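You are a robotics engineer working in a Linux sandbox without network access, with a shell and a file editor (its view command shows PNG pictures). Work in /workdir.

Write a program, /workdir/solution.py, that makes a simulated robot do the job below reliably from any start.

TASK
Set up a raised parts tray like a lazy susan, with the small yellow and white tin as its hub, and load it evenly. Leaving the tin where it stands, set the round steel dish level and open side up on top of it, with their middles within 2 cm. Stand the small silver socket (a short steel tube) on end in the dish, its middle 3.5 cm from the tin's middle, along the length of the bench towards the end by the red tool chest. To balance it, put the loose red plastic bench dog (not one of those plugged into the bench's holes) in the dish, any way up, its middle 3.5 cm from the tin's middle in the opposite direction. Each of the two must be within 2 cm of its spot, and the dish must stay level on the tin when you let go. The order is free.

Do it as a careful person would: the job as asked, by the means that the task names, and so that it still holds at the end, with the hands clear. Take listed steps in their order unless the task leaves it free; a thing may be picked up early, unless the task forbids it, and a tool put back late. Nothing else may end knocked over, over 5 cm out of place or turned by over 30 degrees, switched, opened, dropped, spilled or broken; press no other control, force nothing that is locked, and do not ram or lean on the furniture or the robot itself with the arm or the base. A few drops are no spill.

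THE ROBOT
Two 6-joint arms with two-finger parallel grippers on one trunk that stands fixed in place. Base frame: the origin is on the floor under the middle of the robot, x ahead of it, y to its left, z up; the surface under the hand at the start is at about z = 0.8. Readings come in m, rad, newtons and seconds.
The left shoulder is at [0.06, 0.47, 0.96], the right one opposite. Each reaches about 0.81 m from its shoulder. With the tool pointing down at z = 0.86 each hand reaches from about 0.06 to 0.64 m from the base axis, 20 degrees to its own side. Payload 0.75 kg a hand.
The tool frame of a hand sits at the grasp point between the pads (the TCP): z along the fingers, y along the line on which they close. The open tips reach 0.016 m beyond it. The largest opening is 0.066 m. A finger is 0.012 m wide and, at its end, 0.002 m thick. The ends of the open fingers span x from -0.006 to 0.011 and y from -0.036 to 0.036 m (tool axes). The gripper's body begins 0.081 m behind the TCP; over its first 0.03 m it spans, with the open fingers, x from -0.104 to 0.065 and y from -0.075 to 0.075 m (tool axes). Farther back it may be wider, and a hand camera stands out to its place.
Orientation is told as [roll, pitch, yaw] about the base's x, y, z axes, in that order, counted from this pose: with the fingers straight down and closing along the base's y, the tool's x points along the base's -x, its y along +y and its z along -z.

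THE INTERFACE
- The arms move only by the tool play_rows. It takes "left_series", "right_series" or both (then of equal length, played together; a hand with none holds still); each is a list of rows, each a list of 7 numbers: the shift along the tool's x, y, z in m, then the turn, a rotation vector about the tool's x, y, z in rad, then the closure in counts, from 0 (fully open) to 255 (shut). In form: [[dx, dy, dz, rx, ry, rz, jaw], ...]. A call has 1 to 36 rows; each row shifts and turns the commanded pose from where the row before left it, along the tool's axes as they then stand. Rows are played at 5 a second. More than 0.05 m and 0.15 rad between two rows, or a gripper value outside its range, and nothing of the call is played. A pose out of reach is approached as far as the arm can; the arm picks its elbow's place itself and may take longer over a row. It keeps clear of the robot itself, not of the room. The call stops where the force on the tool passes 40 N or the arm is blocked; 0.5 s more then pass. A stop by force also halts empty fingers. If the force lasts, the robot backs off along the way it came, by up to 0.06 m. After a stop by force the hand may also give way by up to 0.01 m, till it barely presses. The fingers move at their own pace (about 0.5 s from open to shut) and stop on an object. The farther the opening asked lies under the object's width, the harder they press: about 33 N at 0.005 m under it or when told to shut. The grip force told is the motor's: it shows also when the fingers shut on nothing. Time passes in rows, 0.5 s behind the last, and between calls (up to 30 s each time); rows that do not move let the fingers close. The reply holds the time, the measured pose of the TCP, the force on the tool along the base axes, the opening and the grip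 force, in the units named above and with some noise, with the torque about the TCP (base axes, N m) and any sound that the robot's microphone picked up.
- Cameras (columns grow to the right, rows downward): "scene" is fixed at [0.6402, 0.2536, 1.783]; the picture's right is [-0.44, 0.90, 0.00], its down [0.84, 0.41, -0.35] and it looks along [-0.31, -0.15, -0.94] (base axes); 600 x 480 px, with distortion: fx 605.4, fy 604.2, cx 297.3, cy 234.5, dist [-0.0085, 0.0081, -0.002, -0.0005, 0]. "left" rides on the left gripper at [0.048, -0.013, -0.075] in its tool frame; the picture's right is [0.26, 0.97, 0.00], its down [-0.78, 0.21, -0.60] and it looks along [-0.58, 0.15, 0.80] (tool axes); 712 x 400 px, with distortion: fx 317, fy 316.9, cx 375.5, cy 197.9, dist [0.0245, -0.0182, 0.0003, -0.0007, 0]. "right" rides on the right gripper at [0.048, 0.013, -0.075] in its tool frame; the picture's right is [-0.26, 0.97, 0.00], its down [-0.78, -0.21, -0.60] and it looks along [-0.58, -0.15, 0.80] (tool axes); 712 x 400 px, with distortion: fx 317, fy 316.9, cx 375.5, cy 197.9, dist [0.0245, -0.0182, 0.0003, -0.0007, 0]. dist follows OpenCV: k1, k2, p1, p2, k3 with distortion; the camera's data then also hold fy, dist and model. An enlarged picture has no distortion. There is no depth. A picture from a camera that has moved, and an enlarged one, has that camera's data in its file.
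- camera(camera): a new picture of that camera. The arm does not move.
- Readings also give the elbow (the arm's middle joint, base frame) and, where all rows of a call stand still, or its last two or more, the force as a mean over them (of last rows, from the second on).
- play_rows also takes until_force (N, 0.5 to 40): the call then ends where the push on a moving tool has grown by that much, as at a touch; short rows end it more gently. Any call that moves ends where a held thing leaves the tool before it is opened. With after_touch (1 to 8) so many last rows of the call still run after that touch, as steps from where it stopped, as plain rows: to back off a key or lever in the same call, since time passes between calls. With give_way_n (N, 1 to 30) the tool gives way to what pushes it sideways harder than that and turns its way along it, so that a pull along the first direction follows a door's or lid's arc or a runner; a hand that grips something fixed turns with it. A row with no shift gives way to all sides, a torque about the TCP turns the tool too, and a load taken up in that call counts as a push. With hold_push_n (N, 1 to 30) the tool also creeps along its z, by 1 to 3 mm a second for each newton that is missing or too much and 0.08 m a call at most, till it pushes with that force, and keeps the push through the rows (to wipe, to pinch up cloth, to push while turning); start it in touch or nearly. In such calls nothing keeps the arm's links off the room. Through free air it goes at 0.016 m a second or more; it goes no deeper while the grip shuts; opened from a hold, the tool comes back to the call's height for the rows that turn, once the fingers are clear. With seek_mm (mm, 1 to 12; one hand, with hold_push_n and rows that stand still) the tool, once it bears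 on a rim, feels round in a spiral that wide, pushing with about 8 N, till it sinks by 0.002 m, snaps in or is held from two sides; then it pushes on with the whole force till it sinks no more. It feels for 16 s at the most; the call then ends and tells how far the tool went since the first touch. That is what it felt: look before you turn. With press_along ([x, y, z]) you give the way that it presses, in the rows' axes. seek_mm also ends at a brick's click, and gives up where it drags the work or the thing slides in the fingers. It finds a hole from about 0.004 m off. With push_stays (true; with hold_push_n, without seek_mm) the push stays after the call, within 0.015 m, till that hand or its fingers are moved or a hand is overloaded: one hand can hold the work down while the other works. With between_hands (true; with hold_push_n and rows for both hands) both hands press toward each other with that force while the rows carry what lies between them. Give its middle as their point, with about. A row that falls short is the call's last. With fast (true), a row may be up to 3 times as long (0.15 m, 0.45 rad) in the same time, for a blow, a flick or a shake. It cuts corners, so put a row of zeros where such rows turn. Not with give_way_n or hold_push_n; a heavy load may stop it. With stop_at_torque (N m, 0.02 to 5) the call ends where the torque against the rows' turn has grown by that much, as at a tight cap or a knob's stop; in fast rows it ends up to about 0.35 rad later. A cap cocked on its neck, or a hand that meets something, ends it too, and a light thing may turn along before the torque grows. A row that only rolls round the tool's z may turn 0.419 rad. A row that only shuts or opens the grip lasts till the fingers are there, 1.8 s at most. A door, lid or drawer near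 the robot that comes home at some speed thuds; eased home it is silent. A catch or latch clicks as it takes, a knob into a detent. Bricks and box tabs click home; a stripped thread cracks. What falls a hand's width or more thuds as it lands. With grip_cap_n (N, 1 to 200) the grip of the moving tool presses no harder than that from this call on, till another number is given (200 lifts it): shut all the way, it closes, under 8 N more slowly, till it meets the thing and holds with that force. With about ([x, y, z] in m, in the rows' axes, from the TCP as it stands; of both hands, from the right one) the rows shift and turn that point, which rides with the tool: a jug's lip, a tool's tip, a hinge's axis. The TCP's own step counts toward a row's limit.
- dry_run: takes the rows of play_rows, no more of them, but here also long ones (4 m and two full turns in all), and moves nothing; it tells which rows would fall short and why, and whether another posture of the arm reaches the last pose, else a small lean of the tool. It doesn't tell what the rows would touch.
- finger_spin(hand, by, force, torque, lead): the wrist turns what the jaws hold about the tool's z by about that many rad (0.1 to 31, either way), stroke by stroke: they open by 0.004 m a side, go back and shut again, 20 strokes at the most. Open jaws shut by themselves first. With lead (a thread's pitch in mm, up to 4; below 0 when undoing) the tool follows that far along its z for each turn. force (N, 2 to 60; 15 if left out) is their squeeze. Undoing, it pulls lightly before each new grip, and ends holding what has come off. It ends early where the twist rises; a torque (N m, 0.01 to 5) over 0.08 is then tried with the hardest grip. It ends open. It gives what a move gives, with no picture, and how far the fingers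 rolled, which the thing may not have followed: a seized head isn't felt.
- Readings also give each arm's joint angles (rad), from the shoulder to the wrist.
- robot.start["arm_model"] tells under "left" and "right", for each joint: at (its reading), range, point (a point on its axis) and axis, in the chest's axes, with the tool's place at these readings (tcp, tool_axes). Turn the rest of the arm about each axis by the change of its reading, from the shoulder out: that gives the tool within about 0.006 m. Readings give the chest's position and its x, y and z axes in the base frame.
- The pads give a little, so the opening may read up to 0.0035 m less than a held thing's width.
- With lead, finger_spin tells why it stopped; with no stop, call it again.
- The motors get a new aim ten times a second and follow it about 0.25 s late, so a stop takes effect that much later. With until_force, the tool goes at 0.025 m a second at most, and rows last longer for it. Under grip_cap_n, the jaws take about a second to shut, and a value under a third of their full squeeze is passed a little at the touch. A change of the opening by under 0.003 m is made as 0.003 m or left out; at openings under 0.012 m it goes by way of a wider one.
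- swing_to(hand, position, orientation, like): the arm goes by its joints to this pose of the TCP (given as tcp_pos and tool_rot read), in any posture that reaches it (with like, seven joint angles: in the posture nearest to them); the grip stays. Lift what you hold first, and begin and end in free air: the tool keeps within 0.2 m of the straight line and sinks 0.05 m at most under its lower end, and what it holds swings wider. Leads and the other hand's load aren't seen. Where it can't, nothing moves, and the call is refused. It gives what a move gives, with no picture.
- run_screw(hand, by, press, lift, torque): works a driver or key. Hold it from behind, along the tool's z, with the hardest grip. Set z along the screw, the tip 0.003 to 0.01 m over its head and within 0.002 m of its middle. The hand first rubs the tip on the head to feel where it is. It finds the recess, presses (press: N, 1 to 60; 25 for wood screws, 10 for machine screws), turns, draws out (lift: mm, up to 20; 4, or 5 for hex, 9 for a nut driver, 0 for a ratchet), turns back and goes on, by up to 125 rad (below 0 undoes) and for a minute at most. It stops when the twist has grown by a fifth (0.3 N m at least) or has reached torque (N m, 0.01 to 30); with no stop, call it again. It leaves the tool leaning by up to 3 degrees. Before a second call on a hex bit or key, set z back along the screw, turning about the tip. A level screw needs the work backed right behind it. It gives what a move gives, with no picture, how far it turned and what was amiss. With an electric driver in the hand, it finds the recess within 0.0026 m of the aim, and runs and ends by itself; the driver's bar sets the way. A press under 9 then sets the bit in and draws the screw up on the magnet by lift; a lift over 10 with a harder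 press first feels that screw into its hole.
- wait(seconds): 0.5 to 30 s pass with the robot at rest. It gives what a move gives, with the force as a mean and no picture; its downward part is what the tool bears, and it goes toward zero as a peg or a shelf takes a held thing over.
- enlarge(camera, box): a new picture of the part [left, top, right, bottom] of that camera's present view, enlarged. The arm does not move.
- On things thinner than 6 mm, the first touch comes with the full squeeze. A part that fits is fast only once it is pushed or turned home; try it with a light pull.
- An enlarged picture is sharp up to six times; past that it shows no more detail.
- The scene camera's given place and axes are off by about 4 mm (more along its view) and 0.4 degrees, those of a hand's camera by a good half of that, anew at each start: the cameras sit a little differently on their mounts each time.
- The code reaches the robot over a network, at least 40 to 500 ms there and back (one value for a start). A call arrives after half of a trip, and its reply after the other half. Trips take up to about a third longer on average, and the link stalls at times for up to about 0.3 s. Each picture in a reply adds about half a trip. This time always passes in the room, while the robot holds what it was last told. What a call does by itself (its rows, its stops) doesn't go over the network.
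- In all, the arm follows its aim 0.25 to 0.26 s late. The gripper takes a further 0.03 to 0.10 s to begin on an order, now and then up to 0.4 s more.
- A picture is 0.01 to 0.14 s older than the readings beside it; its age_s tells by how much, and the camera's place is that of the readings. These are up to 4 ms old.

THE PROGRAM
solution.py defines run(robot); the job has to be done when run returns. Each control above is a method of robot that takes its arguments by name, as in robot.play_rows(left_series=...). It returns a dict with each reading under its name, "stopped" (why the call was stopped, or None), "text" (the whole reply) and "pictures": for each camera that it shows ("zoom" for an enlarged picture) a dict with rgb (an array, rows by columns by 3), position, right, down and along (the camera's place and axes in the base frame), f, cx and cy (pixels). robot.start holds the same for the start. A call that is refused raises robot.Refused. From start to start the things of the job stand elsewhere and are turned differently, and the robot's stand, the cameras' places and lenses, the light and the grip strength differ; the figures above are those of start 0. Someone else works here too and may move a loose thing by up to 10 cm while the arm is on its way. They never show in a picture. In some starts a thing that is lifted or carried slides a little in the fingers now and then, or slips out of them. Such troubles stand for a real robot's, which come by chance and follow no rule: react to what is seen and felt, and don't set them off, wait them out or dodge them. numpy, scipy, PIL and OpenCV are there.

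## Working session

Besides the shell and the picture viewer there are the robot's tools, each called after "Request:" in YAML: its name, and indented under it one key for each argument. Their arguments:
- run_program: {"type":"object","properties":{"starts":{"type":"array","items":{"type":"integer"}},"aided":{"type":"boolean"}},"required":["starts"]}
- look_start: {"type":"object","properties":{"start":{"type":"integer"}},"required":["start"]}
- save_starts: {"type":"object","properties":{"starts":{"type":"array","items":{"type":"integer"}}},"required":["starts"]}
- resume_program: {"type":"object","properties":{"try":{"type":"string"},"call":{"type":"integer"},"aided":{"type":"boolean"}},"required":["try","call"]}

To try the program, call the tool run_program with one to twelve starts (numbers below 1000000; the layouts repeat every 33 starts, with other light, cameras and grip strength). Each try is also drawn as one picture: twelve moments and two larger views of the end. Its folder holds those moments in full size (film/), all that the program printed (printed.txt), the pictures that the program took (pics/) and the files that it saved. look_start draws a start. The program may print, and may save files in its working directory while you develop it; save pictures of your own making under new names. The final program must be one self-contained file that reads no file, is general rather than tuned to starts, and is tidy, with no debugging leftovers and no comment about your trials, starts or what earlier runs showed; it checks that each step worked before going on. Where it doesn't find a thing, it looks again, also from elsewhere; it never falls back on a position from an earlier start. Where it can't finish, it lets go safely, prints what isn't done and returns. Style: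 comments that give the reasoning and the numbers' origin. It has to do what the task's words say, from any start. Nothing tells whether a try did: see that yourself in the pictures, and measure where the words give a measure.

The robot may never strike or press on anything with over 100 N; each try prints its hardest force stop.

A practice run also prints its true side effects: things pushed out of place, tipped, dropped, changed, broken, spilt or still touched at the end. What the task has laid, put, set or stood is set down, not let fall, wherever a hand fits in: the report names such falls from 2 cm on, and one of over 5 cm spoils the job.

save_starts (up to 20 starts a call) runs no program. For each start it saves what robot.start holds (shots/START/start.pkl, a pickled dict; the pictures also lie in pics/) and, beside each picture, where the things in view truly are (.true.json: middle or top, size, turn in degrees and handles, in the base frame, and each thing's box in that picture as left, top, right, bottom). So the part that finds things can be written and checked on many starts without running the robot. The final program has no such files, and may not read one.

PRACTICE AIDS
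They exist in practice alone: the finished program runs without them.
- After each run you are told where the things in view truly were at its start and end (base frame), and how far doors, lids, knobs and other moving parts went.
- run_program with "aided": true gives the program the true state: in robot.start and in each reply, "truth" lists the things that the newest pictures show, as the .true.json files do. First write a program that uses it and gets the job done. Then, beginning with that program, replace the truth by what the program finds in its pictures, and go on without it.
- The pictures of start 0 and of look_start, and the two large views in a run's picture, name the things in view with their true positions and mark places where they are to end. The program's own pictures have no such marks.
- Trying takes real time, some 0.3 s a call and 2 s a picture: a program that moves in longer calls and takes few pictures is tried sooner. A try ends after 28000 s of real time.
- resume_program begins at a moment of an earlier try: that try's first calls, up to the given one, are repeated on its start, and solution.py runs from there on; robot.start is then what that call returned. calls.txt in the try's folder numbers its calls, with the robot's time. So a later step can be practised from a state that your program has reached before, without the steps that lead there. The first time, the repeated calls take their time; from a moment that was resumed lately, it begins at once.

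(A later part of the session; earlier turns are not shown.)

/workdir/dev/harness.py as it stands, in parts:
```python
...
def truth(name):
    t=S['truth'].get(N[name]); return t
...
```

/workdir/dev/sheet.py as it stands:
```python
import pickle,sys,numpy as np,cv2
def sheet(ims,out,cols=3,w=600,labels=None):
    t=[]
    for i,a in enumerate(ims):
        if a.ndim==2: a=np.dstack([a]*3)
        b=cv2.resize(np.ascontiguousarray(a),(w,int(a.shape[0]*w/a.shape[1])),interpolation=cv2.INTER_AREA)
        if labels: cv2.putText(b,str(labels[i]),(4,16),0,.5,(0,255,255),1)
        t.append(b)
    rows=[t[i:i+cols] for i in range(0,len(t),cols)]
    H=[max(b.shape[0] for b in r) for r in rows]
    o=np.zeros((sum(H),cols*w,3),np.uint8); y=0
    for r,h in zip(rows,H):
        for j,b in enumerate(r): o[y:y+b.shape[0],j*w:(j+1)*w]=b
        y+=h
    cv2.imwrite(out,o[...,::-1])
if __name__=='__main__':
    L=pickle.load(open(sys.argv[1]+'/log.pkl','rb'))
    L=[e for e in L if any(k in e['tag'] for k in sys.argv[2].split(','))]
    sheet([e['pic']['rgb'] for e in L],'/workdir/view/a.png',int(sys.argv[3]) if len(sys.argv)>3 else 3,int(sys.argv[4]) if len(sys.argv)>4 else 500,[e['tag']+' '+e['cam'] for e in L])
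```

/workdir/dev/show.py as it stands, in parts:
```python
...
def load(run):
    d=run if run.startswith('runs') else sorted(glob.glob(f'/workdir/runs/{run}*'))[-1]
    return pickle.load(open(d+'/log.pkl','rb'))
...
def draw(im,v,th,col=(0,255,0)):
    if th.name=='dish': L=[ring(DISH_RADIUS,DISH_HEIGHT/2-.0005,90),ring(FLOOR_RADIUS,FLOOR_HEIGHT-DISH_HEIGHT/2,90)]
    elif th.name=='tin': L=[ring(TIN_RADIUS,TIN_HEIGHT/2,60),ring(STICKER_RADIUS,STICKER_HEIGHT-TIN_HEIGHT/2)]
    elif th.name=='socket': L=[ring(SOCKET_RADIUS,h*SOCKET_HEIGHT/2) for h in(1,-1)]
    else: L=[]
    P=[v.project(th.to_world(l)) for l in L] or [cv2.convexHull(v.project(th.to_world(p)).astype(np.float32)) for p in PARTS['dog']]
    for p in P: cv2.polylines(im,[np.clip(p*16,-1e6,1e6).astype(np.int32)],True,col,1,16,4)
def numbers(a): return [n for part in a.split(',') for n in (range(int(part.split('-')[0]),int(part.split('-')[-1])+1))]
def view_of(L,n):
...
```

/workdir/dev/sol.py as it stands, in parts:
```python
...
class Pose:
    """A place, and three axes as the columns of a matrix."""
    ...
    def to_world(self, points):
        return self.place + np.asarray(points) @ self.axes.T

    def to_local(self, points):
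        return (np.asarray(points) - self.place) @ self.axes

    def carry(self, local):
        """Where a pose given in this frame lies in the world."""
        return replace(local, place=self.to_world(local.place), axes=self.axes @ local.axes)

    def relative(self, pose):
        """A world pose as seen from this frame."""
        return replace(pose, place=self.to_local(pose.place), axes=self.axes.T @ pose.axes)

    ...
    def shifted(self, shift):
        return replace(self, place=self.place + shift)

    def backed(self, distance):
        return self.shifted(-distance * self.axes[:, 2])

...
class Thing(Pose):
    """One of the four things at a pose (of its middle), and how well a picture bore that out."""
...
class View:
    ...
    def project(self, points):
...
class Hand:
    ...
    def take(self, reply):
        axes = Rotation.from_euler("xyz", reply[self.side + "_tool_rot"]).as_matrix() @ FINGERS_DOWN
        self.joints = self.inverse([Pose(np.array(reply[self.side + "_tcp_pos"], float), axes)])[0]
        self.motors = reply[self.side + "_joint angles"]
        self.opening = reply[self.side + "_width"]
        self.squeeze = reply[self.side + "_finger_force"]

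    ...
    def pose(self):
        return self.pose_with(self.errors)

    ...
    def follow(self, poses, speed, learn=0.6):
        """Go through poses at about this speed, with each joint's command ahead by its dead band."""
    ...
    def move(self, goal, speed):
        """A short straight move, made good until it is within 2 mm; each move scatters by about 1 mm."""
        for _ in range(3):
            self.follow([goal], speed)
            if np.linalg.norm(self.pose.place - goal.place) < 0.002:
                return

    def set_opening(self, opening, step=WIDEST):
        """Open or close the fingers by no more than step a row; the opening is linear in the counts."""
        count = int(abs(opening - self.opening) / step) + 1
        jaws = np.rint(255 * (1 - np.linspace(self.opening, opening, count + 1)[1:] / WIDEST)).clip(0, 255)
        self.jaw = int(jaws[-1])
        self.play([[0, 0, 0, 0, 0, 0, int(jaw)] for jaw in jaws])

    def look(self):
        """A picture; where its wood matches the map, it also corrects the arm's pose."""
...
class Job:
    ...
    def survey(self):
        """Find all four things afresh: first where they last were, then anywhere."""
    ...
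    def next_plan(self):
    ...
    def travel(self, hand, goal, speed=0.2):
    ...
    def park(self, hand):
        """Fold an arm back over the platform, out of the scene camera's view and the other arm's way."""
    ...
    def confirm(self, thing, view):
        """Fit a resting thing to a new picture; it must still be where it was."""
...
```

View /workdir/view/a.png

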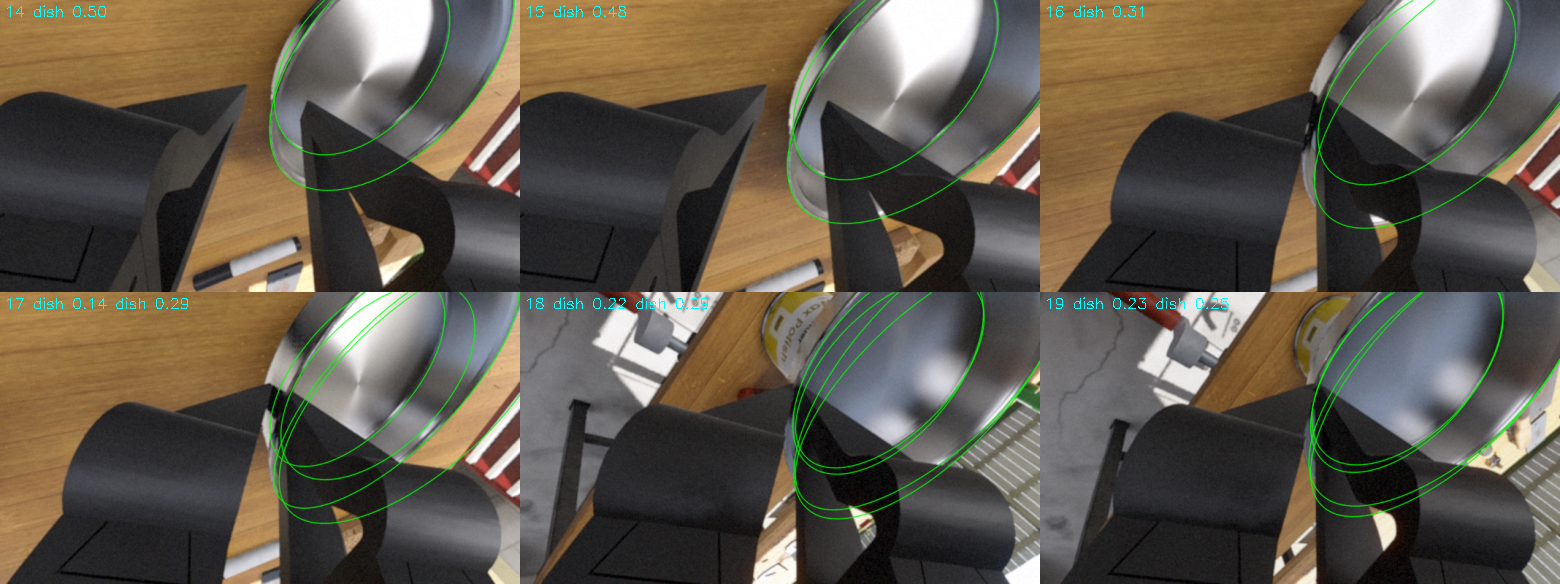

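```bash
cd /workdir && sed -n '22,36p' runs/009_start3/calls.txt | cut -c1-260; cat runs/009_start5/printed.txt; ls runs/009_start5 runs/009_start5/pics | head -30; python dev/show.py 009_start5 16-21 3 520
```

```text
22 23.4 s play_rows
23 23.6 s camera
24 26.9 s play_rows
25 32.5 s play_rows
26 32.6 s camera
27 36.6 s play_rows
28 36.8 s camera
29 42.0 s play_rows
30 42.1 s camera
31 44.4 s play_rows
32 45.4 s play_rows
33 45.5 s camera
The dish is on the tin, with the socket and the dog at their spots.
sim 156s real 202s cpu 36s pics 48
runs/009_start5:
calls.txt
film
film.png
log.pkl
pics
printed.txt
sol_used.txt
solution.py
trace.txt

runs/009_start5/pics:
000_left.json
000_left.png
000_right.json
000_right.png
000_scene.json
000_scene.png
004_zoom.json
004_zoom.png
005_zoom.json
005_zoom.png
006_zoom.json
006_zoom.png
007_zoom.json
007_zoom.png
008_zoom.json
008_zoom.png
009_zoom.json
009_zoom.png
```

View /workdir/view/a.png

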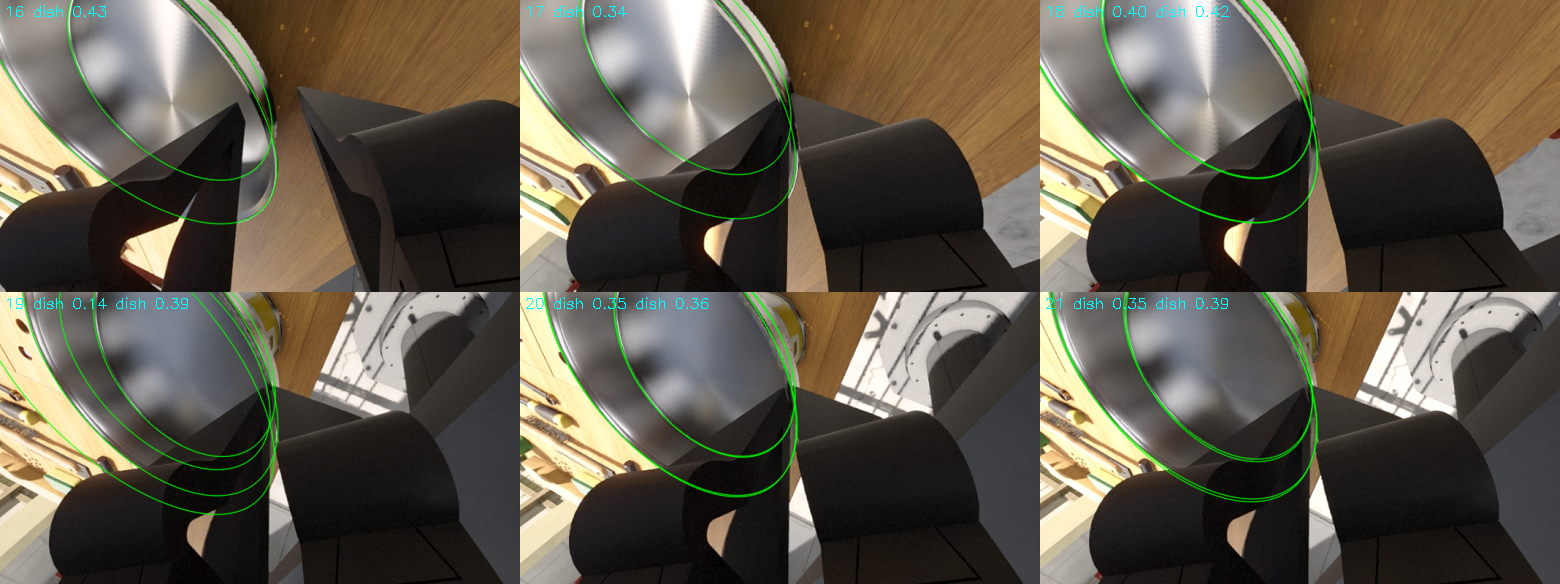

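```bash
cd /workdir; cut -c1-200 runs/009_start5/trace.txt | sed 's/errors.*//; s/ q \[.*//' | sed -n '/c27 p17/,/c43/p' | grep -v ' fit '; cut -c1-200 runs/009_start5/trace.txt | grep -A0 -E 'held|jaw|PLAN' | tail -22; cut -c1-200 runs/009_start5/trace.txt | grep -E 'fit (socket|dog)' | sed -n '5,13p;18,26p'
```

```text
[ 30.8 c27 p17]  look right located True pose [382.   32.2 836.3] jump [-0.1 -0.5 -0.4] 0.1deg 
[ 33.0 c28 p17]  follow right n 1 to [382.   32.2 856.3] err [-0.4 -1.8 -5.5] 1.1deg
[ 33.0 c29 p18]  look right located True pose [382.5  30.3 851.4] jump [ 0.9 -0.1  0.6] 0.3deg 
[ 33.0 c29 p18]   held [  9.7 -61.8  39. ] axis [0.003, -0.343, -0.939] width 3.3
[ 33.0 c29 p18] SET_DOWN
[ 37.8 c30 p18]  follow right n 13 to [ 288.7 -133.   933.3] err [-0.3 -1.6 -2.8] 0.4deg
[ 37.8 c31 p19]  look right located False pose [ 288.4 -134.5  930.5] jump [0. 0. 0.] 0.0deg 
[ 37.8 c31 p19]   held [  8.3 -59.3  55.4] axis [0.073, -0.359, -0.93] width 2.2
[ 41.5 c32 p19]  follow right n 1 to [ 284.6 -133.4  936.6] err [-0.2 -1.7 -0.8] 0.5deg
[ 41.5 c33 p20]  look right located False pose [ 284.4 -135.   935.8] jump [0. 0. 0.] 0.0deg 
[ 41.5 c33 p20]   held [  8.3 -59.3  55.4] axis [0.073, -0.359, -0.93] width 2.2
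[ 44.5 c34 p20]  follow right n 1 to [ 284.6 -133.4  927.6] err [-0.4 -0.7 -1.3] 0.3deg
[ 45.5 c35 p20]  follow right n 1 to [ 284.6 -133.4  923.6] err [-0.2 -0.4 -0.4] 0.2deg
[ 46.5 c36 p20]  follow right n 1 to [ 284.6 -133.4  920.6] err [-0.4  0.3  0.9] 0.2deg
[ 47.5 c37 p20]  follow right n 1 to [ 284.6 -133.4  917.6] err [0.6 0.9 2.9] 0.7deg
[ 48.8 c38 p20]  follow right n 1 to [ 284.6 -133.4  914.6] err [0.5 1.3 5. ] 0.9deg
[ 48.8 c39 p21]  look right located False pose [ 285.1 -132.   919.6] jump [0. 0. 0.] 0.0deg 
[ 48.8 c39 p21]   held [  8.3 -59.3  55.4] axis [0.073, -0.359, -0.93] width 2.2
[ 52.6 c40 p21]  jaw right 26 -> 25.5 force 0.2
[ 54.6 c41 p21]  follow right n 3 to [ 265.1 -140.4  970.8] err [1.6 0.1 3.4] 0.7deg
[ 57.6 c42 p21]  follow right n 11 to [  60.1 -220.  1050.2] err [ 0.2 -1.   1. ] 0.3deg
[ 58.5 c43 p21] SURVEY
[ 91.7 c66 p32]   held [1.8 0.2 3. ] axis [0.308, 0.115, -0.944] width 15.9
--
[ 97.5 c71 p33]   held [-2.4 -1.4 12.1] axis [0.028, 0.058, -0.998] width 15.9
[100.6 c72 p33]  jaw right 42 -> 40.7 force 0.0
--
[108.9 c78 p36] PLAN dog right cost 0.79 final True spot [ 355.5 -140.8  886. ] tilt 0 width 0.027
--
[112.0 c79 p36]  jaw right 66 -> 65.9 force 0.1
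--
[120.0 c82 p37]  jaw right 51 -> 51.1 force 0.0
--
[129.3 c89 p40]  jaw right 27 -> 27.4 force 0.0
[130.3 c90 p40]  jaw right 0 -> 27.0 force 33.0
--
[132.4 c93 p42]   held [ 3.3 -0.1 21.9] axis [-0.007, 0.003, -1.0] width 27.0
--
[137.9 c95 p43]   held [ 3.3 -0.1 21.9] axis [-0.007, 0.003, -1.0] width 27.0
--
[140.1 c97 p44]   held [ 3.3 -0.1 21.9] axis [-0.007, 0.003, -1.0] width 27.0
--
[145.6 c102 p45]   held [ 3.3 -0.1 21.9] axis [-0.007, 0.003, -1.0] width 27.0
[148.4 c103 p45]  jaw right 51 -> 51.1 force 0.0
[ 80.7 c59 p29]   fit socket fit 0.84 at [ 518.1 -278.8  814. ] foot 800.0 lean 0.0 | true d [2.1 1.2 0. ] foot 800 tilt 0 moved [ 1.2 -1.1  0. ] 0.0
[ 82.8 c61 p30]   fit socket fit 0.84 at [ 519.4 -278.7  834.9] foot 820.7 lean 1.2 | true d [ 3.4  1.3 -1.1] foot 822 tilt 0 moved [ 1.   0.2 -1.1] 1.1
[ 82.8 c61 p30]   fit socket fit 0.82 at [ 520.9 -278.5  832.9] foot 818.6 lean 1.8 | true d [ 4.9  1.5 -3.1] foot 822 tilt 0 moved [ 2.4  0.4 -3.1] 2.0
[ 88.3 c63 p31]   fit socket fit 0.36 at [353.7 -65.5 930.1] foot 915.7 lean 2.7 | true d [1.7 3.5 2.1] foot 914 tilt 1 moved [-0.  -0.1  2.1] 2.8
[ 88.3 c63 p31]   fit socket fit 0.46 at [354.6 -61.  932.6] foot 918.1 lean 3.5 | true d [2.6 8.  4.6] foot 914 tilt 1 moved [0.9 4.4 4.6] 4.1
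[ 91.7 c66 p32]   fit socket fit 0.27 at [355.6 -69.8 913.3] foot 899.2 lean 0.3 | true d [3.6 8.2 3.3] foot 895 tilt 4 moved [ 0.3  0.9 -1.7] 0.2
[ 91.7 c66 p32]   fit socket fit 0.41 at [354.1 -75.  915.6] foot 899.4 lean 21.1 | true d [2.1 3.  5.6] foot 895 tilt 4 moved [-1.2 -4.3  0.6] 21.3
[ 97.5 c71 p33]   fit socket fit 0.45 at [354.8 -69.9 907.4] foot 893.3 lean 0.7 | true d [2.8 4.1 5.4] foot 885 tilt 18 moved [-0.3 -0.1  0.1] 1.2
[ 97.5 c71 p33]   fit socket fit 0.66 at [355.8 -68.7 897.2] foot 881.3 lean 16.2 | true d [ 3.8  5.3 -4.8] foot 885 tilt 18 moved [  0.7   1.1 -10.1] 16.7
[130.3 c91 p41]   fit dog fit 0.87 at [ 337.  -377.9  820.5] foot 800.0 lean 0.0 | true d [ 2.   1.1 -0.5] foot 800 tilt 0 moved [-0.4  0.1  0. ] 0.3
[132.4 c93 p42]   fit dog fit 0.87 at [ 338.  -377.9  841.7] foot 821.2 lean 0.2 | true d [ 1.   1.1 -0.3] foot 822 tilt 0 moved [ 0.1  0.2 -0.5] 0.3
[132.4 c93 p42]   fit dog fit 0.87 at [ 337.8 -377.9  841.9] foot 821.3 lean 0.5 | true d [ 0.8  1.1 -0.1] foot 822 tilt 0 moved [-0.1  0.1 -0.3] 0.7
[137.9 c95 p43]   fit dog fit 0.89 at [ 355.6 -140.7  933.7] foot 913.1 lean 0.1 | true d [1.6 1.3 0.7] foot 912 tilt 1 moved [ 0.  -0.2  0. ] 1.4
[137.9 c95 p43]   fit dog fit 0.89 at [ 355.6 -140.5  933.5] foot 912.8 lean 1.4 | true d [1.6 1.5 0.5] foot 912 tilt 1 moved [ 0.   0.  -0.1] 1.1
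[140.1 c97 p44]   fit dog fit 0.82 at [ 355.2 -141.   919.4] foot 898.8 lean 0.4 | true d [2.2 2.  0.4] foot 898 tilt 0 moved [ 0.1 -0.  -0.1] 0.8
[140.1 c97 p44]   fit dog fit 0.82 at [ 355.2 -140.9  919.3] foot 898.7 lean 0.6 | true d [2.2 2.1 0.3] foot 898 tilt 0 moved [ 0.2  0.1 -0.1] 0.9
[145.6 c102 p45]   fit dog fit 0.74 at [ 356.5 -139.3  906.3] foot 885.7 lean 0.7 | true d [ 2.5  2.7 -0.7] foot 886 tilt 1 moved [ 0.4  0.8 -0.7] 1.6
[145.6 c102 p45]   fit dog fit 0.74 at [ 356.3 -139.5  906.5] foot 885.6 lean 2.4 | true d [ 2.3  2.5 -0.5] foot 886 tilt 1 moved [ 0.2  0.5 -0.5] 2.9
```

```bash
cd /workdir && cat > dev/scenario.py <<'EOF'
def scenario(robot):
    job=Job(robot)
    for h in job.hands: job.park(h)
    job.survey(); plan=job.next_plan(); hand=plan.hand
    off=job.things['dish'].place-truth('dish')['centre']
    def state(tag):
        v=hand.look(); t=truth('dish')
        say('X',tag,'inhand',mm(hand.pose.to_local(np.array(t['centre'])+off)),'tilt',t['tilt'],'foot',t['foot_top_z'][0],'width',hand.opening,hand.squeeze,'loc',hand.located)
    def creep(tag,ts=(0.5,0.5,1,2)):
        p=hand.pose.place; j=hand.joints
        for s in ts:
            hand.take(robot.wait(seconds=s)); say('X creep',tag,s,mm(hand.pose.place-p),mm(hand.joints-j))
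    job.travel(hand,plan.grasp.tool.backed(HOVER)); creep('hover'); view=hand.look()
    thing=job.confirm(plan.thing,view); grip=thing.relative(plan.grasp.tool)
    hand.set_opening(plan.grasp.opening)
    for d in (0.06,0.03,0):
        hand.move(thing.carry(grip).backed(d),0.05)
        p=hand.pose.place
        if d==0.06: creep('d60')
        if d==0.03:
            for o in (0.014,0.026,0.014,0.026):
                hand.set_opening(o); say('X jawmove',o,mm(hand.pose.place-p))
        thing=job.confirm(thing,hand.look())
    p=hand.pose.place
    hand.set_opening(0.014,0.004); say('X preclose',mm(hand.pose.place-p))
    hand.set_opening(0); say('X closed',mm(hand.pose.place-p)); state('closed')
    hand.follow([hand.pose.shifted(0.02*UP)],0.05); state('lifted')
    for s in (3,6,12):
        hand.take(robot.wait(seconds=s)); state(f'waited {s}')
    base=hand.pose
    for sp in (0.06,0.12,0.25):
        hand.follow([base.shifted(0.08*UP)],sp); state(f'up {sp}')
        hand.follow([base.shifted(0.01*UP)],sp); state(f'down {sp}')
    hand.follow([base.shifted(-0.018*UP)],0.03); state('put')
    hand.set_opening(0.026); hand.follow([hand.pose.backed(0.06)],0.06)
EOF
```

```text
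(no output)
```

Request:
run_program:
  starts: [3,5,7,9]
  aided: true

```text
start 3: the program ran to its end; ended at 85 s after 57 calls; force stops 0; side effects: none; picture: runs/010_start3/film.png
truly, at the start (base frame, m): steel parts dish middle [0.37, 0.351, 0.821], turned 87.0 degrees; small wax polish tin middle [0.338, 0.083, 0.836], turned -90.0 degrees; thirteen millimetre socket middle [0.52, -0.081, 0.814], turned -7.0 degrees; bench dog middle [0.337, 0.004, 0.82], turned -66.0 degrees; left vice crank middle [0.353, -0.001, 0.739], turned to 0.0 degrees (shut -144.0, open 4680.0); marker pen middle [0.6, 0.266, 0.809], turned 5.0 degrees; marker cap middle [0.605, 0.215, 0.81], turned 5.0 degrees; sanding block middle [0.625, 0.405, 0.815], turned -82.0 degrees
truly, at the end (base frame, m): steel parts dish middle [0.351, 0.328, 0.822], turned 101.0 degrees; small wax polish tin middle [0.338, 0.083, 0.836], turned -90.0 degrees; thirteen millimetre socket middle [0.52, -0.081, 0.814], turned -7.0 degrees; bench dog middle [0.337, 0.004, 0.82], turned -66.0 degrees; marker pen middle [0.6, 0.266, 0.809], turned 5.0 degrees; marker cap middle [0.605, 0.215, 0.81], turned 5.0 degrees; sanding block middle [0.625, 0.405, 0.815], turned -82.0 degrees; left vice crank middle [0.353, -0.001, 0.739], turned to 0.0 degrees (shut -144.0, open 4680.0)
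truly, parts that move: left vice crank turns from -144 (shut) to 4680 (open) degrees: 0 at the start, 0 to 0 on the way, 0 at the end
'](Rec(robot))
                                                                        ~~~~~~~~~~~~~^^^^^^^^^^^^
  File "<string>", line 32, in scenario
  File "/workdir/dev/harness.py", line 40, in g
    r=f(*a,**k); after(r,b,*a,**k); return r
  File "/workdir/dev/sol.py", line 749, in follow
    self.play(rows)
    ~~~~~~~~~^^^^^^
  File "/workdir/dev/sol.py", line 711, in play
    raise Setback(f"the {self.side} arm was stopped: {reply['stopped']}")
sol.Setback: the left arm was stopped: stopped in row 3 (left hand): the held thing left the tool; the commanded pose is now the measured one

sim 84s real 108s cpu 11s pics 24

start 5: the program ran to its end; ended at 89 s after 62 calls; force stops 0; side effects: none; picture: runs/010_start5/film.png
truly, at the start (base frame, m): steel parts dish middle [0.443, 0.061, 0.821], turned -129.0 degrees; small wax polish tin middle [0.354, -0.108, 0.836], turned -90.0 degrees; thirteen millimetre socket middle [0.515, -0.279, 0.814], turned 73.0 degrees; bench dog middle [0.336, -0.379, 0.82], turned -77.0 degrees; left vice crank middle [0.353, 0.049, 0.739], turned to 0.0 degrees (shut -144.0, open 4680.0); right vice crank middle [0.353, -0.582, 0.739], turned to 0.0 degrees (shut -144.0, open 4680.0); vice jaw middle [0.676, -0.267, 0.789], slid to 0.0 (shut -0.002, open 0.065)
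truly, at the end (base frame, m): steel parts dish middle [0.447, 0.058, 0.821], turned -135.0 degrees; small wax polish tin middle [0.354, -0.108, 0.836], turned -90.0 degrees; thirteen millimetre socket middle [0.515, -0.279, 0.814], turned 73.0 degrees; bench dog middle [0.336, -0.379, 0.82], turned -77.0 degrees; left vice crank middle [0.353, 0.049, 0.739], turned to 0.0 degrees (shut -144.0, open 4680.0); marker cap middle [0.605, 0.265, 0.81], turned 5.0 degrees; marker pen middle [0.6, 0.316, 0.809], turned 5.0 degrees; vice jaw middle [0.676, -0.267, 0.789], slid to 0.0 (shut -0.002, open 0.065)
truly, parts that move: left vice crank turns from -144 (shut) to 4680 (open) degrees: 0 at the start, 0 to 0 on the way, 0 at the end; right vice crank turns from -144 (shut) to 4680 (open) degrees: 0 at the start, 0 to 0 on the way, 0 at the end; vice jaw slides from -2 (shut) to 65 (open) mm: 0 at the start, 0 to 0 on the way, 0 at the end
sim 89s real 127s cpu 13s pics 28

start 7: the program ran to its end; ended at 90 s after 63 calls; force stops 0; side effects: none; picture: runs/010_start7/film.png
truly, at the start (base frame, m): steel parts dish middle [0.512, 0.274, 0.821], turned -44.0 degrees; small wax polish tin middle [0.422, 0.029, 0.836], turned -90.0 degrees; thirteen millimetre socket middle [0.555, -0.232, 0.814], turned 11.0 degrees; bench dog middle [0.447, -0.066, 0.82], turned -69.0 degrees; left vice crank middle [0.403, -0.001, 0.739], turned to 0.0 degrees (shut -144.0, open 4680.0); marker pen middle [0.65, 0.266, 0.809], turned 5.0 degrees; marker cap middle [0.655, 0.215, 0.81], turned 5.0 degrees; sanding block middle [0.675, 0.405, 0.815], turned -82.0 degrees
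truly, at the end (base frame, m): steel parts dish middle [0.509, 0.278, 0.821], turned -50.0 degrees; small wax polish tin middle [0.422, 0.029, 0.836], turned -90.0 degrees; thirteen millimetre socket middle [0.555, -0.232, 0.814], turned 11.0 degrees; bench dog middle [0.447, -0.066, 0.82], turned -69.0 degrees; sanding block middle [0.675, 0.405, 0.815], turned -82.0 degrees; marker pen middle [0.65, 0.266, 0.809], turned 5.0 degrees; marker cap middle [0.655, 0.215, 0.81], turned 5.0 degrees; rusty steel plate middle [0.835, 0.312, 0.803], turned -2.0 degrees; wire brush middle [0.835, 0.235, 0.82], turned 1.0 degrees; left vice crank middle [0.403, -0.001, 0.739], turned to 0.0 degrees (shut -144.0, open 4680.0)
truly, parts that move: left vice crank turns from -144 (shut) to 4680 (open) degrees: 0 at the start, 0 to 0 on the way, 0 at the end
sim 90s real 121s cpu 11s pics 29

start 9: the program ran to its end; ended at 99 s after 61 calls; force stops 0; side effects: none; picture: runs/010_start9/film.png
truly, at the start (base frame, m): steel parts dish middle [0.35, 0.344, 0.821], turned 129.0 degrees; small wax polish tin middle [0.339, 0.134, 0.836], turned -90.0 degrees; thirteen millimetre socket middle [0.482, -0.075, 0.814], turned 90.0 degrees; bench dog middle [0.426, 0.017, 0.82], turned -66.0 degrees; left vice crank middle [0.353, -0.001, 0.739], turned to 0.0 degrees (shut -144.0, open 4680.0); marker cap middle [0.605, 0.215, 0.81], turned 5.0 degrees; marker pen middle [0.6, 0.266, 0.809], turned 5.0 degrees; sanding block middle [0.625, 0.405, 0.815], turned -82.0 degrees
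truly, at the end (base frame, m): steel parts dish middle [0.352, 0.35, 0.821], turned 125.0 degrees; small wax polish tin middle [0.339, 0.134, 0.836], turned -90.0 degrees; thirteen millimetre socket middle [0.482, -0.075, 0.814], turned 90.0 degrees; bench dog middle [0.426, 0.017, 0.82], turned -66.0 degrees; marker pen middle [0.6, 0.266, 0.809], turned 5.0 degrees; marker cap middle [0.605, 0.215, 0.81], turned 5.0 degrees; sponge middle [0.78, 0.415, 0.816]; rusty steel plate middle [0.785, 0.312, 0.803], turned -2.0 degrees
truly, parts that move: left vice crank turns from -144 (shut) to 4680 (open) degrees: 0 at the start, 0 to 0 on the way, 0 at the end
sim 99s real 126s cpu 12s pics 27
```

```bash
cd /workdir && for s in 3 5 7 9; do echo == $s; grep -E '\] X|STOP|SOUND|Error' runs/010_start$s/trace.txt | cut -c1-150; done
```

```text
== 3
[ 14.4 c15 p11] X creep hover 0.5 [0.7 0.3 0.4] [ 2.4 -1.1 -0.4 -0.6 -1.1 -0.6]
[ 15.5 c16 p11] X creep hover 0.5 [0.9 0.2 0.5] [ 2.6 -0.6 -1.5 -0.6 -0.6 -0.3]
[ 17.1 c17 p11] X creep hover 1 [ 1.1 -0.   0.6] [ 2.7  0.1 -2.9 -0.7  0.  -0. ]
[ 19.7 c18 p11] X creep hover 2 [ 1.3 -0.1  0.4] [ 3.1  1.3 -3.9 -1.   0.3 -1.5]
[ 25.6 c23 p12] X creep d60 0.5 [ 0.2 -0.1  0.1] [ 0.2  0.4 -1.  -0.   0.5  0.4]
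[ 26.6 c24 p12] X creep d60 0.5 [ 0.4 -0.1  0.3] [ 0.6  0.5 -1.9 -0.   1.2  1. ]
[ 28.3 c25 p12] X creep d60 1 [ 1.  -0.2  0.4] [ 1.5  1.7 -4.1  0.1  1.9  2.1]
[ 30.9 c26 p12] X creep d60 2 [ 1.3 -0.3  0.5] [ 1.8  1.  -3.8  0.4  0.   1.7]
[ 36.2 c31 p13] X jawmove 0.014 [-0.5  1.2  0.1]
[ 37.0 c32 p13] X jawmove 0.026 [-0.8  1.6 -0.3]
[ 38.2 c33 p13] X jawmove 0.014 [-0.8  2.3 -0.4]
[ 39.6 c34 p13] X jawmove 0.026 [-0.6  2.5 -0.4]
[ 43.9 c38 p15] X preclose [-0.4  1.3 -1.7]
[ 44.9 c39 p15] X closed [-0.1  1.4 -1.8]
[ 44.9 c40 p16] X closed inhand [ 3.7 60.8 36.9] tilt 1 foot 0.799 width 0.0023 30.0 loc False
[ 48.2 c42 p17] X lifted inhand [ 3.2 60.5 37.5] tilt 0 foot 0.82 width 0.0023 30.0 loc True
[ 52.3 c44 p18] X waited 3 inhand [ 3.4 60.  37.8] tilt 0 foot 0.821 width 0.0023 30.4 loc True
[ 59.5 c46 p19] X waited 6 inhand [ 2.7 60.2 37.2] tilt 1 foot 0.821 width 0.0023 30.2 loc True
[ 72.6 c48 p20] X waited 12 inhand [ 3.2 60.3 37.6] tilt 1 foot 0.822 width 0.0023 30.4 loc True
[ 75.3 c50 p21] X up 0.06 inhand [ 4.2 49.7 64.7] tilt 13 foot 0.856 width 0.0033 30.2 loc True
[ 78.0 c52 p22] X down 0.06 inhand [ 3.8 53.2 61.3] tilt 9 foot 0.793 width 0.003 29.7 loc True
[ 80.1 c54 p23] X up 0.12 inhand [ 3.7 51.9 62.9] tilt 11 foot 0.862 width 0.0033 30.1 loc True
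[ 82.1 c56 p24] X down 0.12 inhand [ 4.6 52.6 62.6] tilt 10 foot 0.793 width 0.003 30.1 loc True
[ 84.5 c57 p24] STOPPED stopped in row 3 (left hand): the held thing left the tool; the commanded pose is now the measured one
== 5
[ 16.0 c16 p12] X creep hover 0.5 [0.2 0.2 0.2] [-0.4 -1.   1.5  0.4 -3.3  0.2]
[ 17.1 c17 p12] X creep hover 0.5 [0.4 0.4 0.4] [-0.6 -0.1 -0.6  0.6 -2.1 -0.3]
[ 18.7 c18 p12] X creep hover 1 [0.7 0.6 0.5] [-0.9  1.  -2.9  0.8 -1.  -0.9]
[ 21.3 c19 p12] X creep hover 2 [1.  0.8 0.6] [-0.6  1.3 -3.3 -1.3 -2.   2.2]
[ 26.0 c23 p13] X creep d60 0.5 [-0.5  0.5 -0.4] [ 2.3  1.  -0.1 -4.  -0.5  3.6]
[ 27.1 c24 p13] X creep d60 0.5 [-0.4  0.5 -0.6] [ 1.9  1.1  0.8 -3.5 -2.1  1.5]
[ 28.7 c25 p13] X creep d60 1 [-0.6  0.4 -1. ] [ 2.2  1.2  2.  -3.9 -3.2  2.3]
[ 31.3 c26 p13] X creep d60 2 [-1.   0.5 -1.6] [ 3.2  3.2 -0.4 -4.2  0.1  2.6]
[ 34.5 c29 p14] X jawmove 0.014 [0.3 1.  0.4]
[ 35.6 c30 p14] X jawmove 0.026 [ 0.4  1.1 -0. ]
[ 36.4 c31 p14] X jawmove 0.014 [0.7 1.4 0.3]
[ 37.2 c32 p14] X jawmove 0.026 [0.9 2.  0.7]
[ 41.9 c36 p16] X preclose [1.3 1.3 0.4]
[ 42.9 c37 p16] X closed [ 1.2  1.5 -0.6]
[ 42.9 c38 p17] X closed inhand [  7.5 -61.7  38. ] tilt 2 foot 0.798 width 0.0033 33.3 loc True
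[ 44.8 c40 p18] X lifted inhand [  8.  -62.   36.5] tilt 1 foot 0.813 width 0.0033 33.0 loc True
[ 48.9 c42 p19] X waited 3 inhand [  7.4 -61.4  37.6] tilt 1 foot 0.815 width 0.0033 33.2 loc True
[ 56.0 c44 p20] X waited 6 inhand [  7.9 -61.4  37.5] tilt 1 foot 0.817 width 0.0033 32.8 loc True
[ 69.1 c46 p21] X waited 12 inhand [  7.4 -61.8  37.8] tilt 2 foot 0.821 width 0.0033 32.6 loc True
[ 71.8 c48 p22] X up 0.06 inhand [  6.9 -61.8  38.8] tilt 2 foot 0.899 width 0.0033 33.5 loc True
[ 74.3 c50 p23] X down 0.06 inhand [  7.4 -61.9  38.3] tilt 2 foot 0.829 width 0.0033 33.3 loc True
[ 76.5 c52 p24] X up 0.12 inhand [  7.1 -62.1  39.7] tilt 2 foot 0.9 width 0.0033 33.2 loc True
[ 78.5 c54 p25] X down 0.12 inhand [  7.5 -61.   39.1] tilt 2 foot 0.829 width 0.0026 32.6 loc True
[ 80.2 c56 p26] X up 0.25 inhand [  8.1 -61.   38.8] tilt 3 foot 0.898 width 0.0026 33.1 loc True
[ 82.0 c58 p27] X down 0.25 inhand [  7.8 -60.8  39. ] tilt 3 foot 0.829 width 0.0026 32.6 loc True
[ 84.3 c60 p28] X put inhand [  7.9 -61.4  39.2] tilt 3 foot 0.801 width 0.0026 32.7 loc False
== 7
[ 17.9 c17 p13] X creep hover 0.5 [0.4 0.1 0. ] [ 0.7  0.9 -1.1 -1.  -0.1 -1. ]
[ 19.1 c18 p13] X creep hover 0.5 [0.6 0.  0.3] [ 0.5  1.2 -2.7 -0.9  1.  -1.7]
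[ 20.7 c19 p13] X creep hover 1 [0.9 0.  0.5] [ 0.4  0.5 -2.3 -1.  -1.  -2. ]
[ 23.3 c20 p13] X creep hover 2 [1.6 0.  0.6] [ 0.5  2.6 -6.  -0.8  0.6 -2.6]
[ 27.9 c24 p14] X creep d60 0.5 [-0.  -0.  -0.6] [ 0.8  1.   1.1 -2.7 -1.4  2.8]
[ 29.1 c25 p14] X creep d60 0.5 [-0.2 -0.  -1. ] [ 0.9  2.   0.8 -2.6 -0.2  2.3]
[ 30.7 c26 p14] X creep d60 1 [-0.2 -0.1 -1.6] [-0.1  3.3  0.4 -0.4 -0.6  0.3]
[ 33.3 c27 p14] X creep d60 2 [-0.6 -0.1 -2.4] [-0.2  3.2  3.4 -1.1 -3.3  1.7]
[ 36.4 c30 p15] X jawmove 0.014 [-0.  -0.3 -0.6]
[ 37.4 c31 p15] X jawmove 0.026 [ 0.2 -0.4 -1.1]
[ 38.3 c32 p15] X jawmove 0.014 [-0.8 -0.3 -2.6]
[ 39.3 c33 p15] X jawmove 0.026 [-1.  -0.3 -2.9]
[ 43.7 c37 p17] X preclose [-0.7 -1.  -1.9]
[ 44.8 c38 p17] X closed [-0.4 -2.6 -1.7]
[ 44.8 c39 p18] X closed inhand [ 10.2 -61.4  33.9] tilt 3 foot 0.798 width 0.0025 33.2 loc True
[ 46.7 c41 p19] X lifted inhand [ 10.6 -61.3  35.7] tilt 2 foot 0.811 width 0.0025 33.2 loc True
[ 50.8 c43 p20] X waited 3 inhand [ 10.2 -61.6  35.2] tilt 2 foot 0.813 width 0.0025 33.0 loc True
[ 58.0 c45 p21] X waited 6 inhand [ 10.2 -61.4  36.2] tilt 2 foot 0.815 width 0.0025 33.0 loc True
[ 71.1 c47 p22] X waited 12 inhand [ 10.2 -60.8  35.2] tilt 2 foot 0.817 width 0.0025 33.0 loc True
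[ 73.8 c49 p23] X up 0.06 inhand [  9.9 -61.6  36.7] tilt 2 foot 0.896 width 0.0025 32.9 loc True
[ 76.4 c51 p24] X down 0.06 inhand [  9.9 -61.6  36.2] tilt 2 foot 0.83 width 0.0025 33.2 loc True
[ 78.4 c53 p25] X up 0.12 inhand [  9.9 -61.6  36.1] tilt 2 foot 0.895 width 0.0025 32.6 loc True
[ 80.4 c55 p26] X down 0.12 inhand [  9.2 -61.   37.1] tilt 3 foot 0.828 width 0.0025 33.4 loc True
[ 82.2 c57 p27] X up 0.25 inhand [  9.6 -61.4  36.2] tilt 2 foot 0.896 width 0.0025 33.0 loc True
[ 84.0 c59 p28] X down 0.25 inhand [  9.2 -61.4  36.6] tilt 2 foot 0.83 width 0.0025 33.2 loc True
[ 86.6 c61 p29] X put inhand [ 10.1 -61.1  36.9] tilt 2 foot 0.799 width 0.0025 33.3 loc True
== 9
[ 18.7 c15 p11] X creep hover 0.5 [0.3 0.  0.2] [-0.1  0.6 -1.6  0.1  0.9 -0.3]
[ 19.9 c16 p11] X creep hover 0.5 [0.5 0.1 0.3] [ 0.2  1.  -2.6  0.2  1.5 -0.3]
[ 21.6 c17 p11] X creep hover 1 [0.7 0.1 0.6] [ 0.1  1.2 -3.9  0.2  2.7 -0.7]
[ 24.4 c18 p11] X creep hover 2 [1.  0.2 0.8] [ 0.3  1.8 -5.6  0.4  3.7 -0.8]
[ 29.5 c22 p12] X creep d60 0.5 [-0.4 -0.4 -0.4] [-0.9 -0.8  2.8 -0.9 -2.7 -1.7]
[ 30.8 c23 p12] X creep d60 0.5 [-0.6 -0.3 -0.3] [-0.6 -1.6  3.5 -0.8 -2.5 -1.5]
[ 32.5 c24 p12] X creep d60 1 [-0.7 -0.4 -0.3] [-0.8 -1.9  3.9 -0.9 -2.7 -1.6]
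[ 35.2 c25 p12] X creep d60 2 [-1.  -0.6 -0.2] [-0.8 -3.8  6.4 -2.3 -4.6 -0.2]
[ 39.0 c28 p13] X jawmove 0.014 [-0.6 -1.3 -0.4]
[ 40.1 c29 p13] X jawmove 0.026 [-1.  -1.4 -1.1]
[ 41.2 c30 p13] X jawmove 0.014 [-1.2 -1.5 -1.6]
[ 42.3 c31 p13] X jawmove 0.026 [-1.  -1.9 -1.9]
[ 47.2 c35 p15] X preclose [-1.  -1.7 -1.9]
[ 48.4 c36 p15] X closed [-1.2 -2.5 -1.8]
[ 48.4 c37 p16] X closed inhand [  7.2 -61.5  33.8] tilt 2 foot 0.798 width 0.0023 32.6 loc False
[ 52.1 c39 p17] X lifted inhand [  8.  -60.3  35.6] tilt 1 foot 0.817 width 0.0023 33.3 loc True
[ 56.6 c41 p18] X waited 3 inhand [  7.8 -60.5  35.7] tilt 2 foot 0.818 width 0.0023 33.3 loc True
[ 64.0 c43 p19] X waited 6 inhand [  7.4 -60.6  36. ] tilt 2 foot 0.819 width 0.0023 33.1 loc True
[ 77.4 c45 p20] X waited 12 inhand [  8.2 -61.3  35.8] tilt 2 foot 0.82 width 0.0023 33.4 loc True
[ 80.3 c47 p21] X up 0.06 inhand [  8.5 -61.2  35.9] tilt 2 foot 0.901 width 0.0023 33.0 loc True
[ 83.2 c49 p22] X down 0.06 inhand [  7.9 -61.4  36.3] tilt 2 foot 0.826 width 0.0023 33.1 loc True
[ 85.6 c51 p23] X up 0.12 inhand [  8.8 -60.8  35.9] tilt 2 foot 0.902 width 0.0023 32.7 loc True
[ 88.1 c53 p24] X down 0.12 inhand [  7.9 -60.9  36. ] tilt 2 foot 0.829 width 0.0023 33.3 loc True
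[ 90.2 c55 p25] X up 0.25 inhand [  8.4 -61.7  36.6] tilt 2 foot 0.9 width 0.0023 32.8 loc True
[ 92.2 c57 p26] X down 0.25 inhand [  8.5 -60.7  35.9] tilt 2 foot 0.828 width 0.0023 33.0 loc True
[ 94.9 c59 p27] X put inhand [  8.5 -60.4  36. ] tilt 2 foot 0.802 width 0.0023 32.8 loc True
```

```bash
cd /workdir && rm dev/scenario.py && cat > dev/crop.py <<'EOF'
"""crop.py RUN:n ... : crops about the tool point of hand pictures, with fits (green first, magenta later) and truth (cyan middle)."""
import sys; sys.path.insert(0,'/workdir/dev')
from show import *
ims=[];lab=[];cache={}
for a in sys.argv[1:]:
    run,ns=a.split(':'); L=cache.setdefault(run,load(run))
    for n in numbers(ns):
        v,e,k=view_of(L,n)
        if not k: continue
        c=v.project(Pose(*k['pose']).to_world([0,0,0.008])); Z=3; R=70
        M=np.array([[Z,0,-(c[0]-R)*Z],[0,Z,-(c[1]-R)*Z]])
        im=cv2.warpAffine(np.uint8(255*(v.rgb/255)**.7),M,(2*R*Z,2*R*Z),flags=cv2.INTER_CUBIC)
        z=copy.copy(v); pr=v.project; z.project=lambda p:(pr(p)-(c-R))*Z
        cl=cv2.warpAffine(v.clear,M,im.shape[1::-1]); im[cv2.Canny(np.uint8(cl*255),50,100)>0]=(255,255,0)
        t=f'{run[-2:]}:{n}'
        for f,col in zip([f for f in L if f['kind']=='fit' and f['n']==n][-2:],((0,255,0),(255,0,255))):
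            draw(im,z,Thing(f['place'],f['axes'],f['name']),col); t+=f" {f['fit']:.2f}"
        ims.append(im); lab.append(t)
sheet(ims,'/workdir/view/a.png',4,400,lab)
EOF
python dev/crop.py 009_start2:37-41 009_start5:29-33 007_start2:27-28
```

```text
(no output)
```

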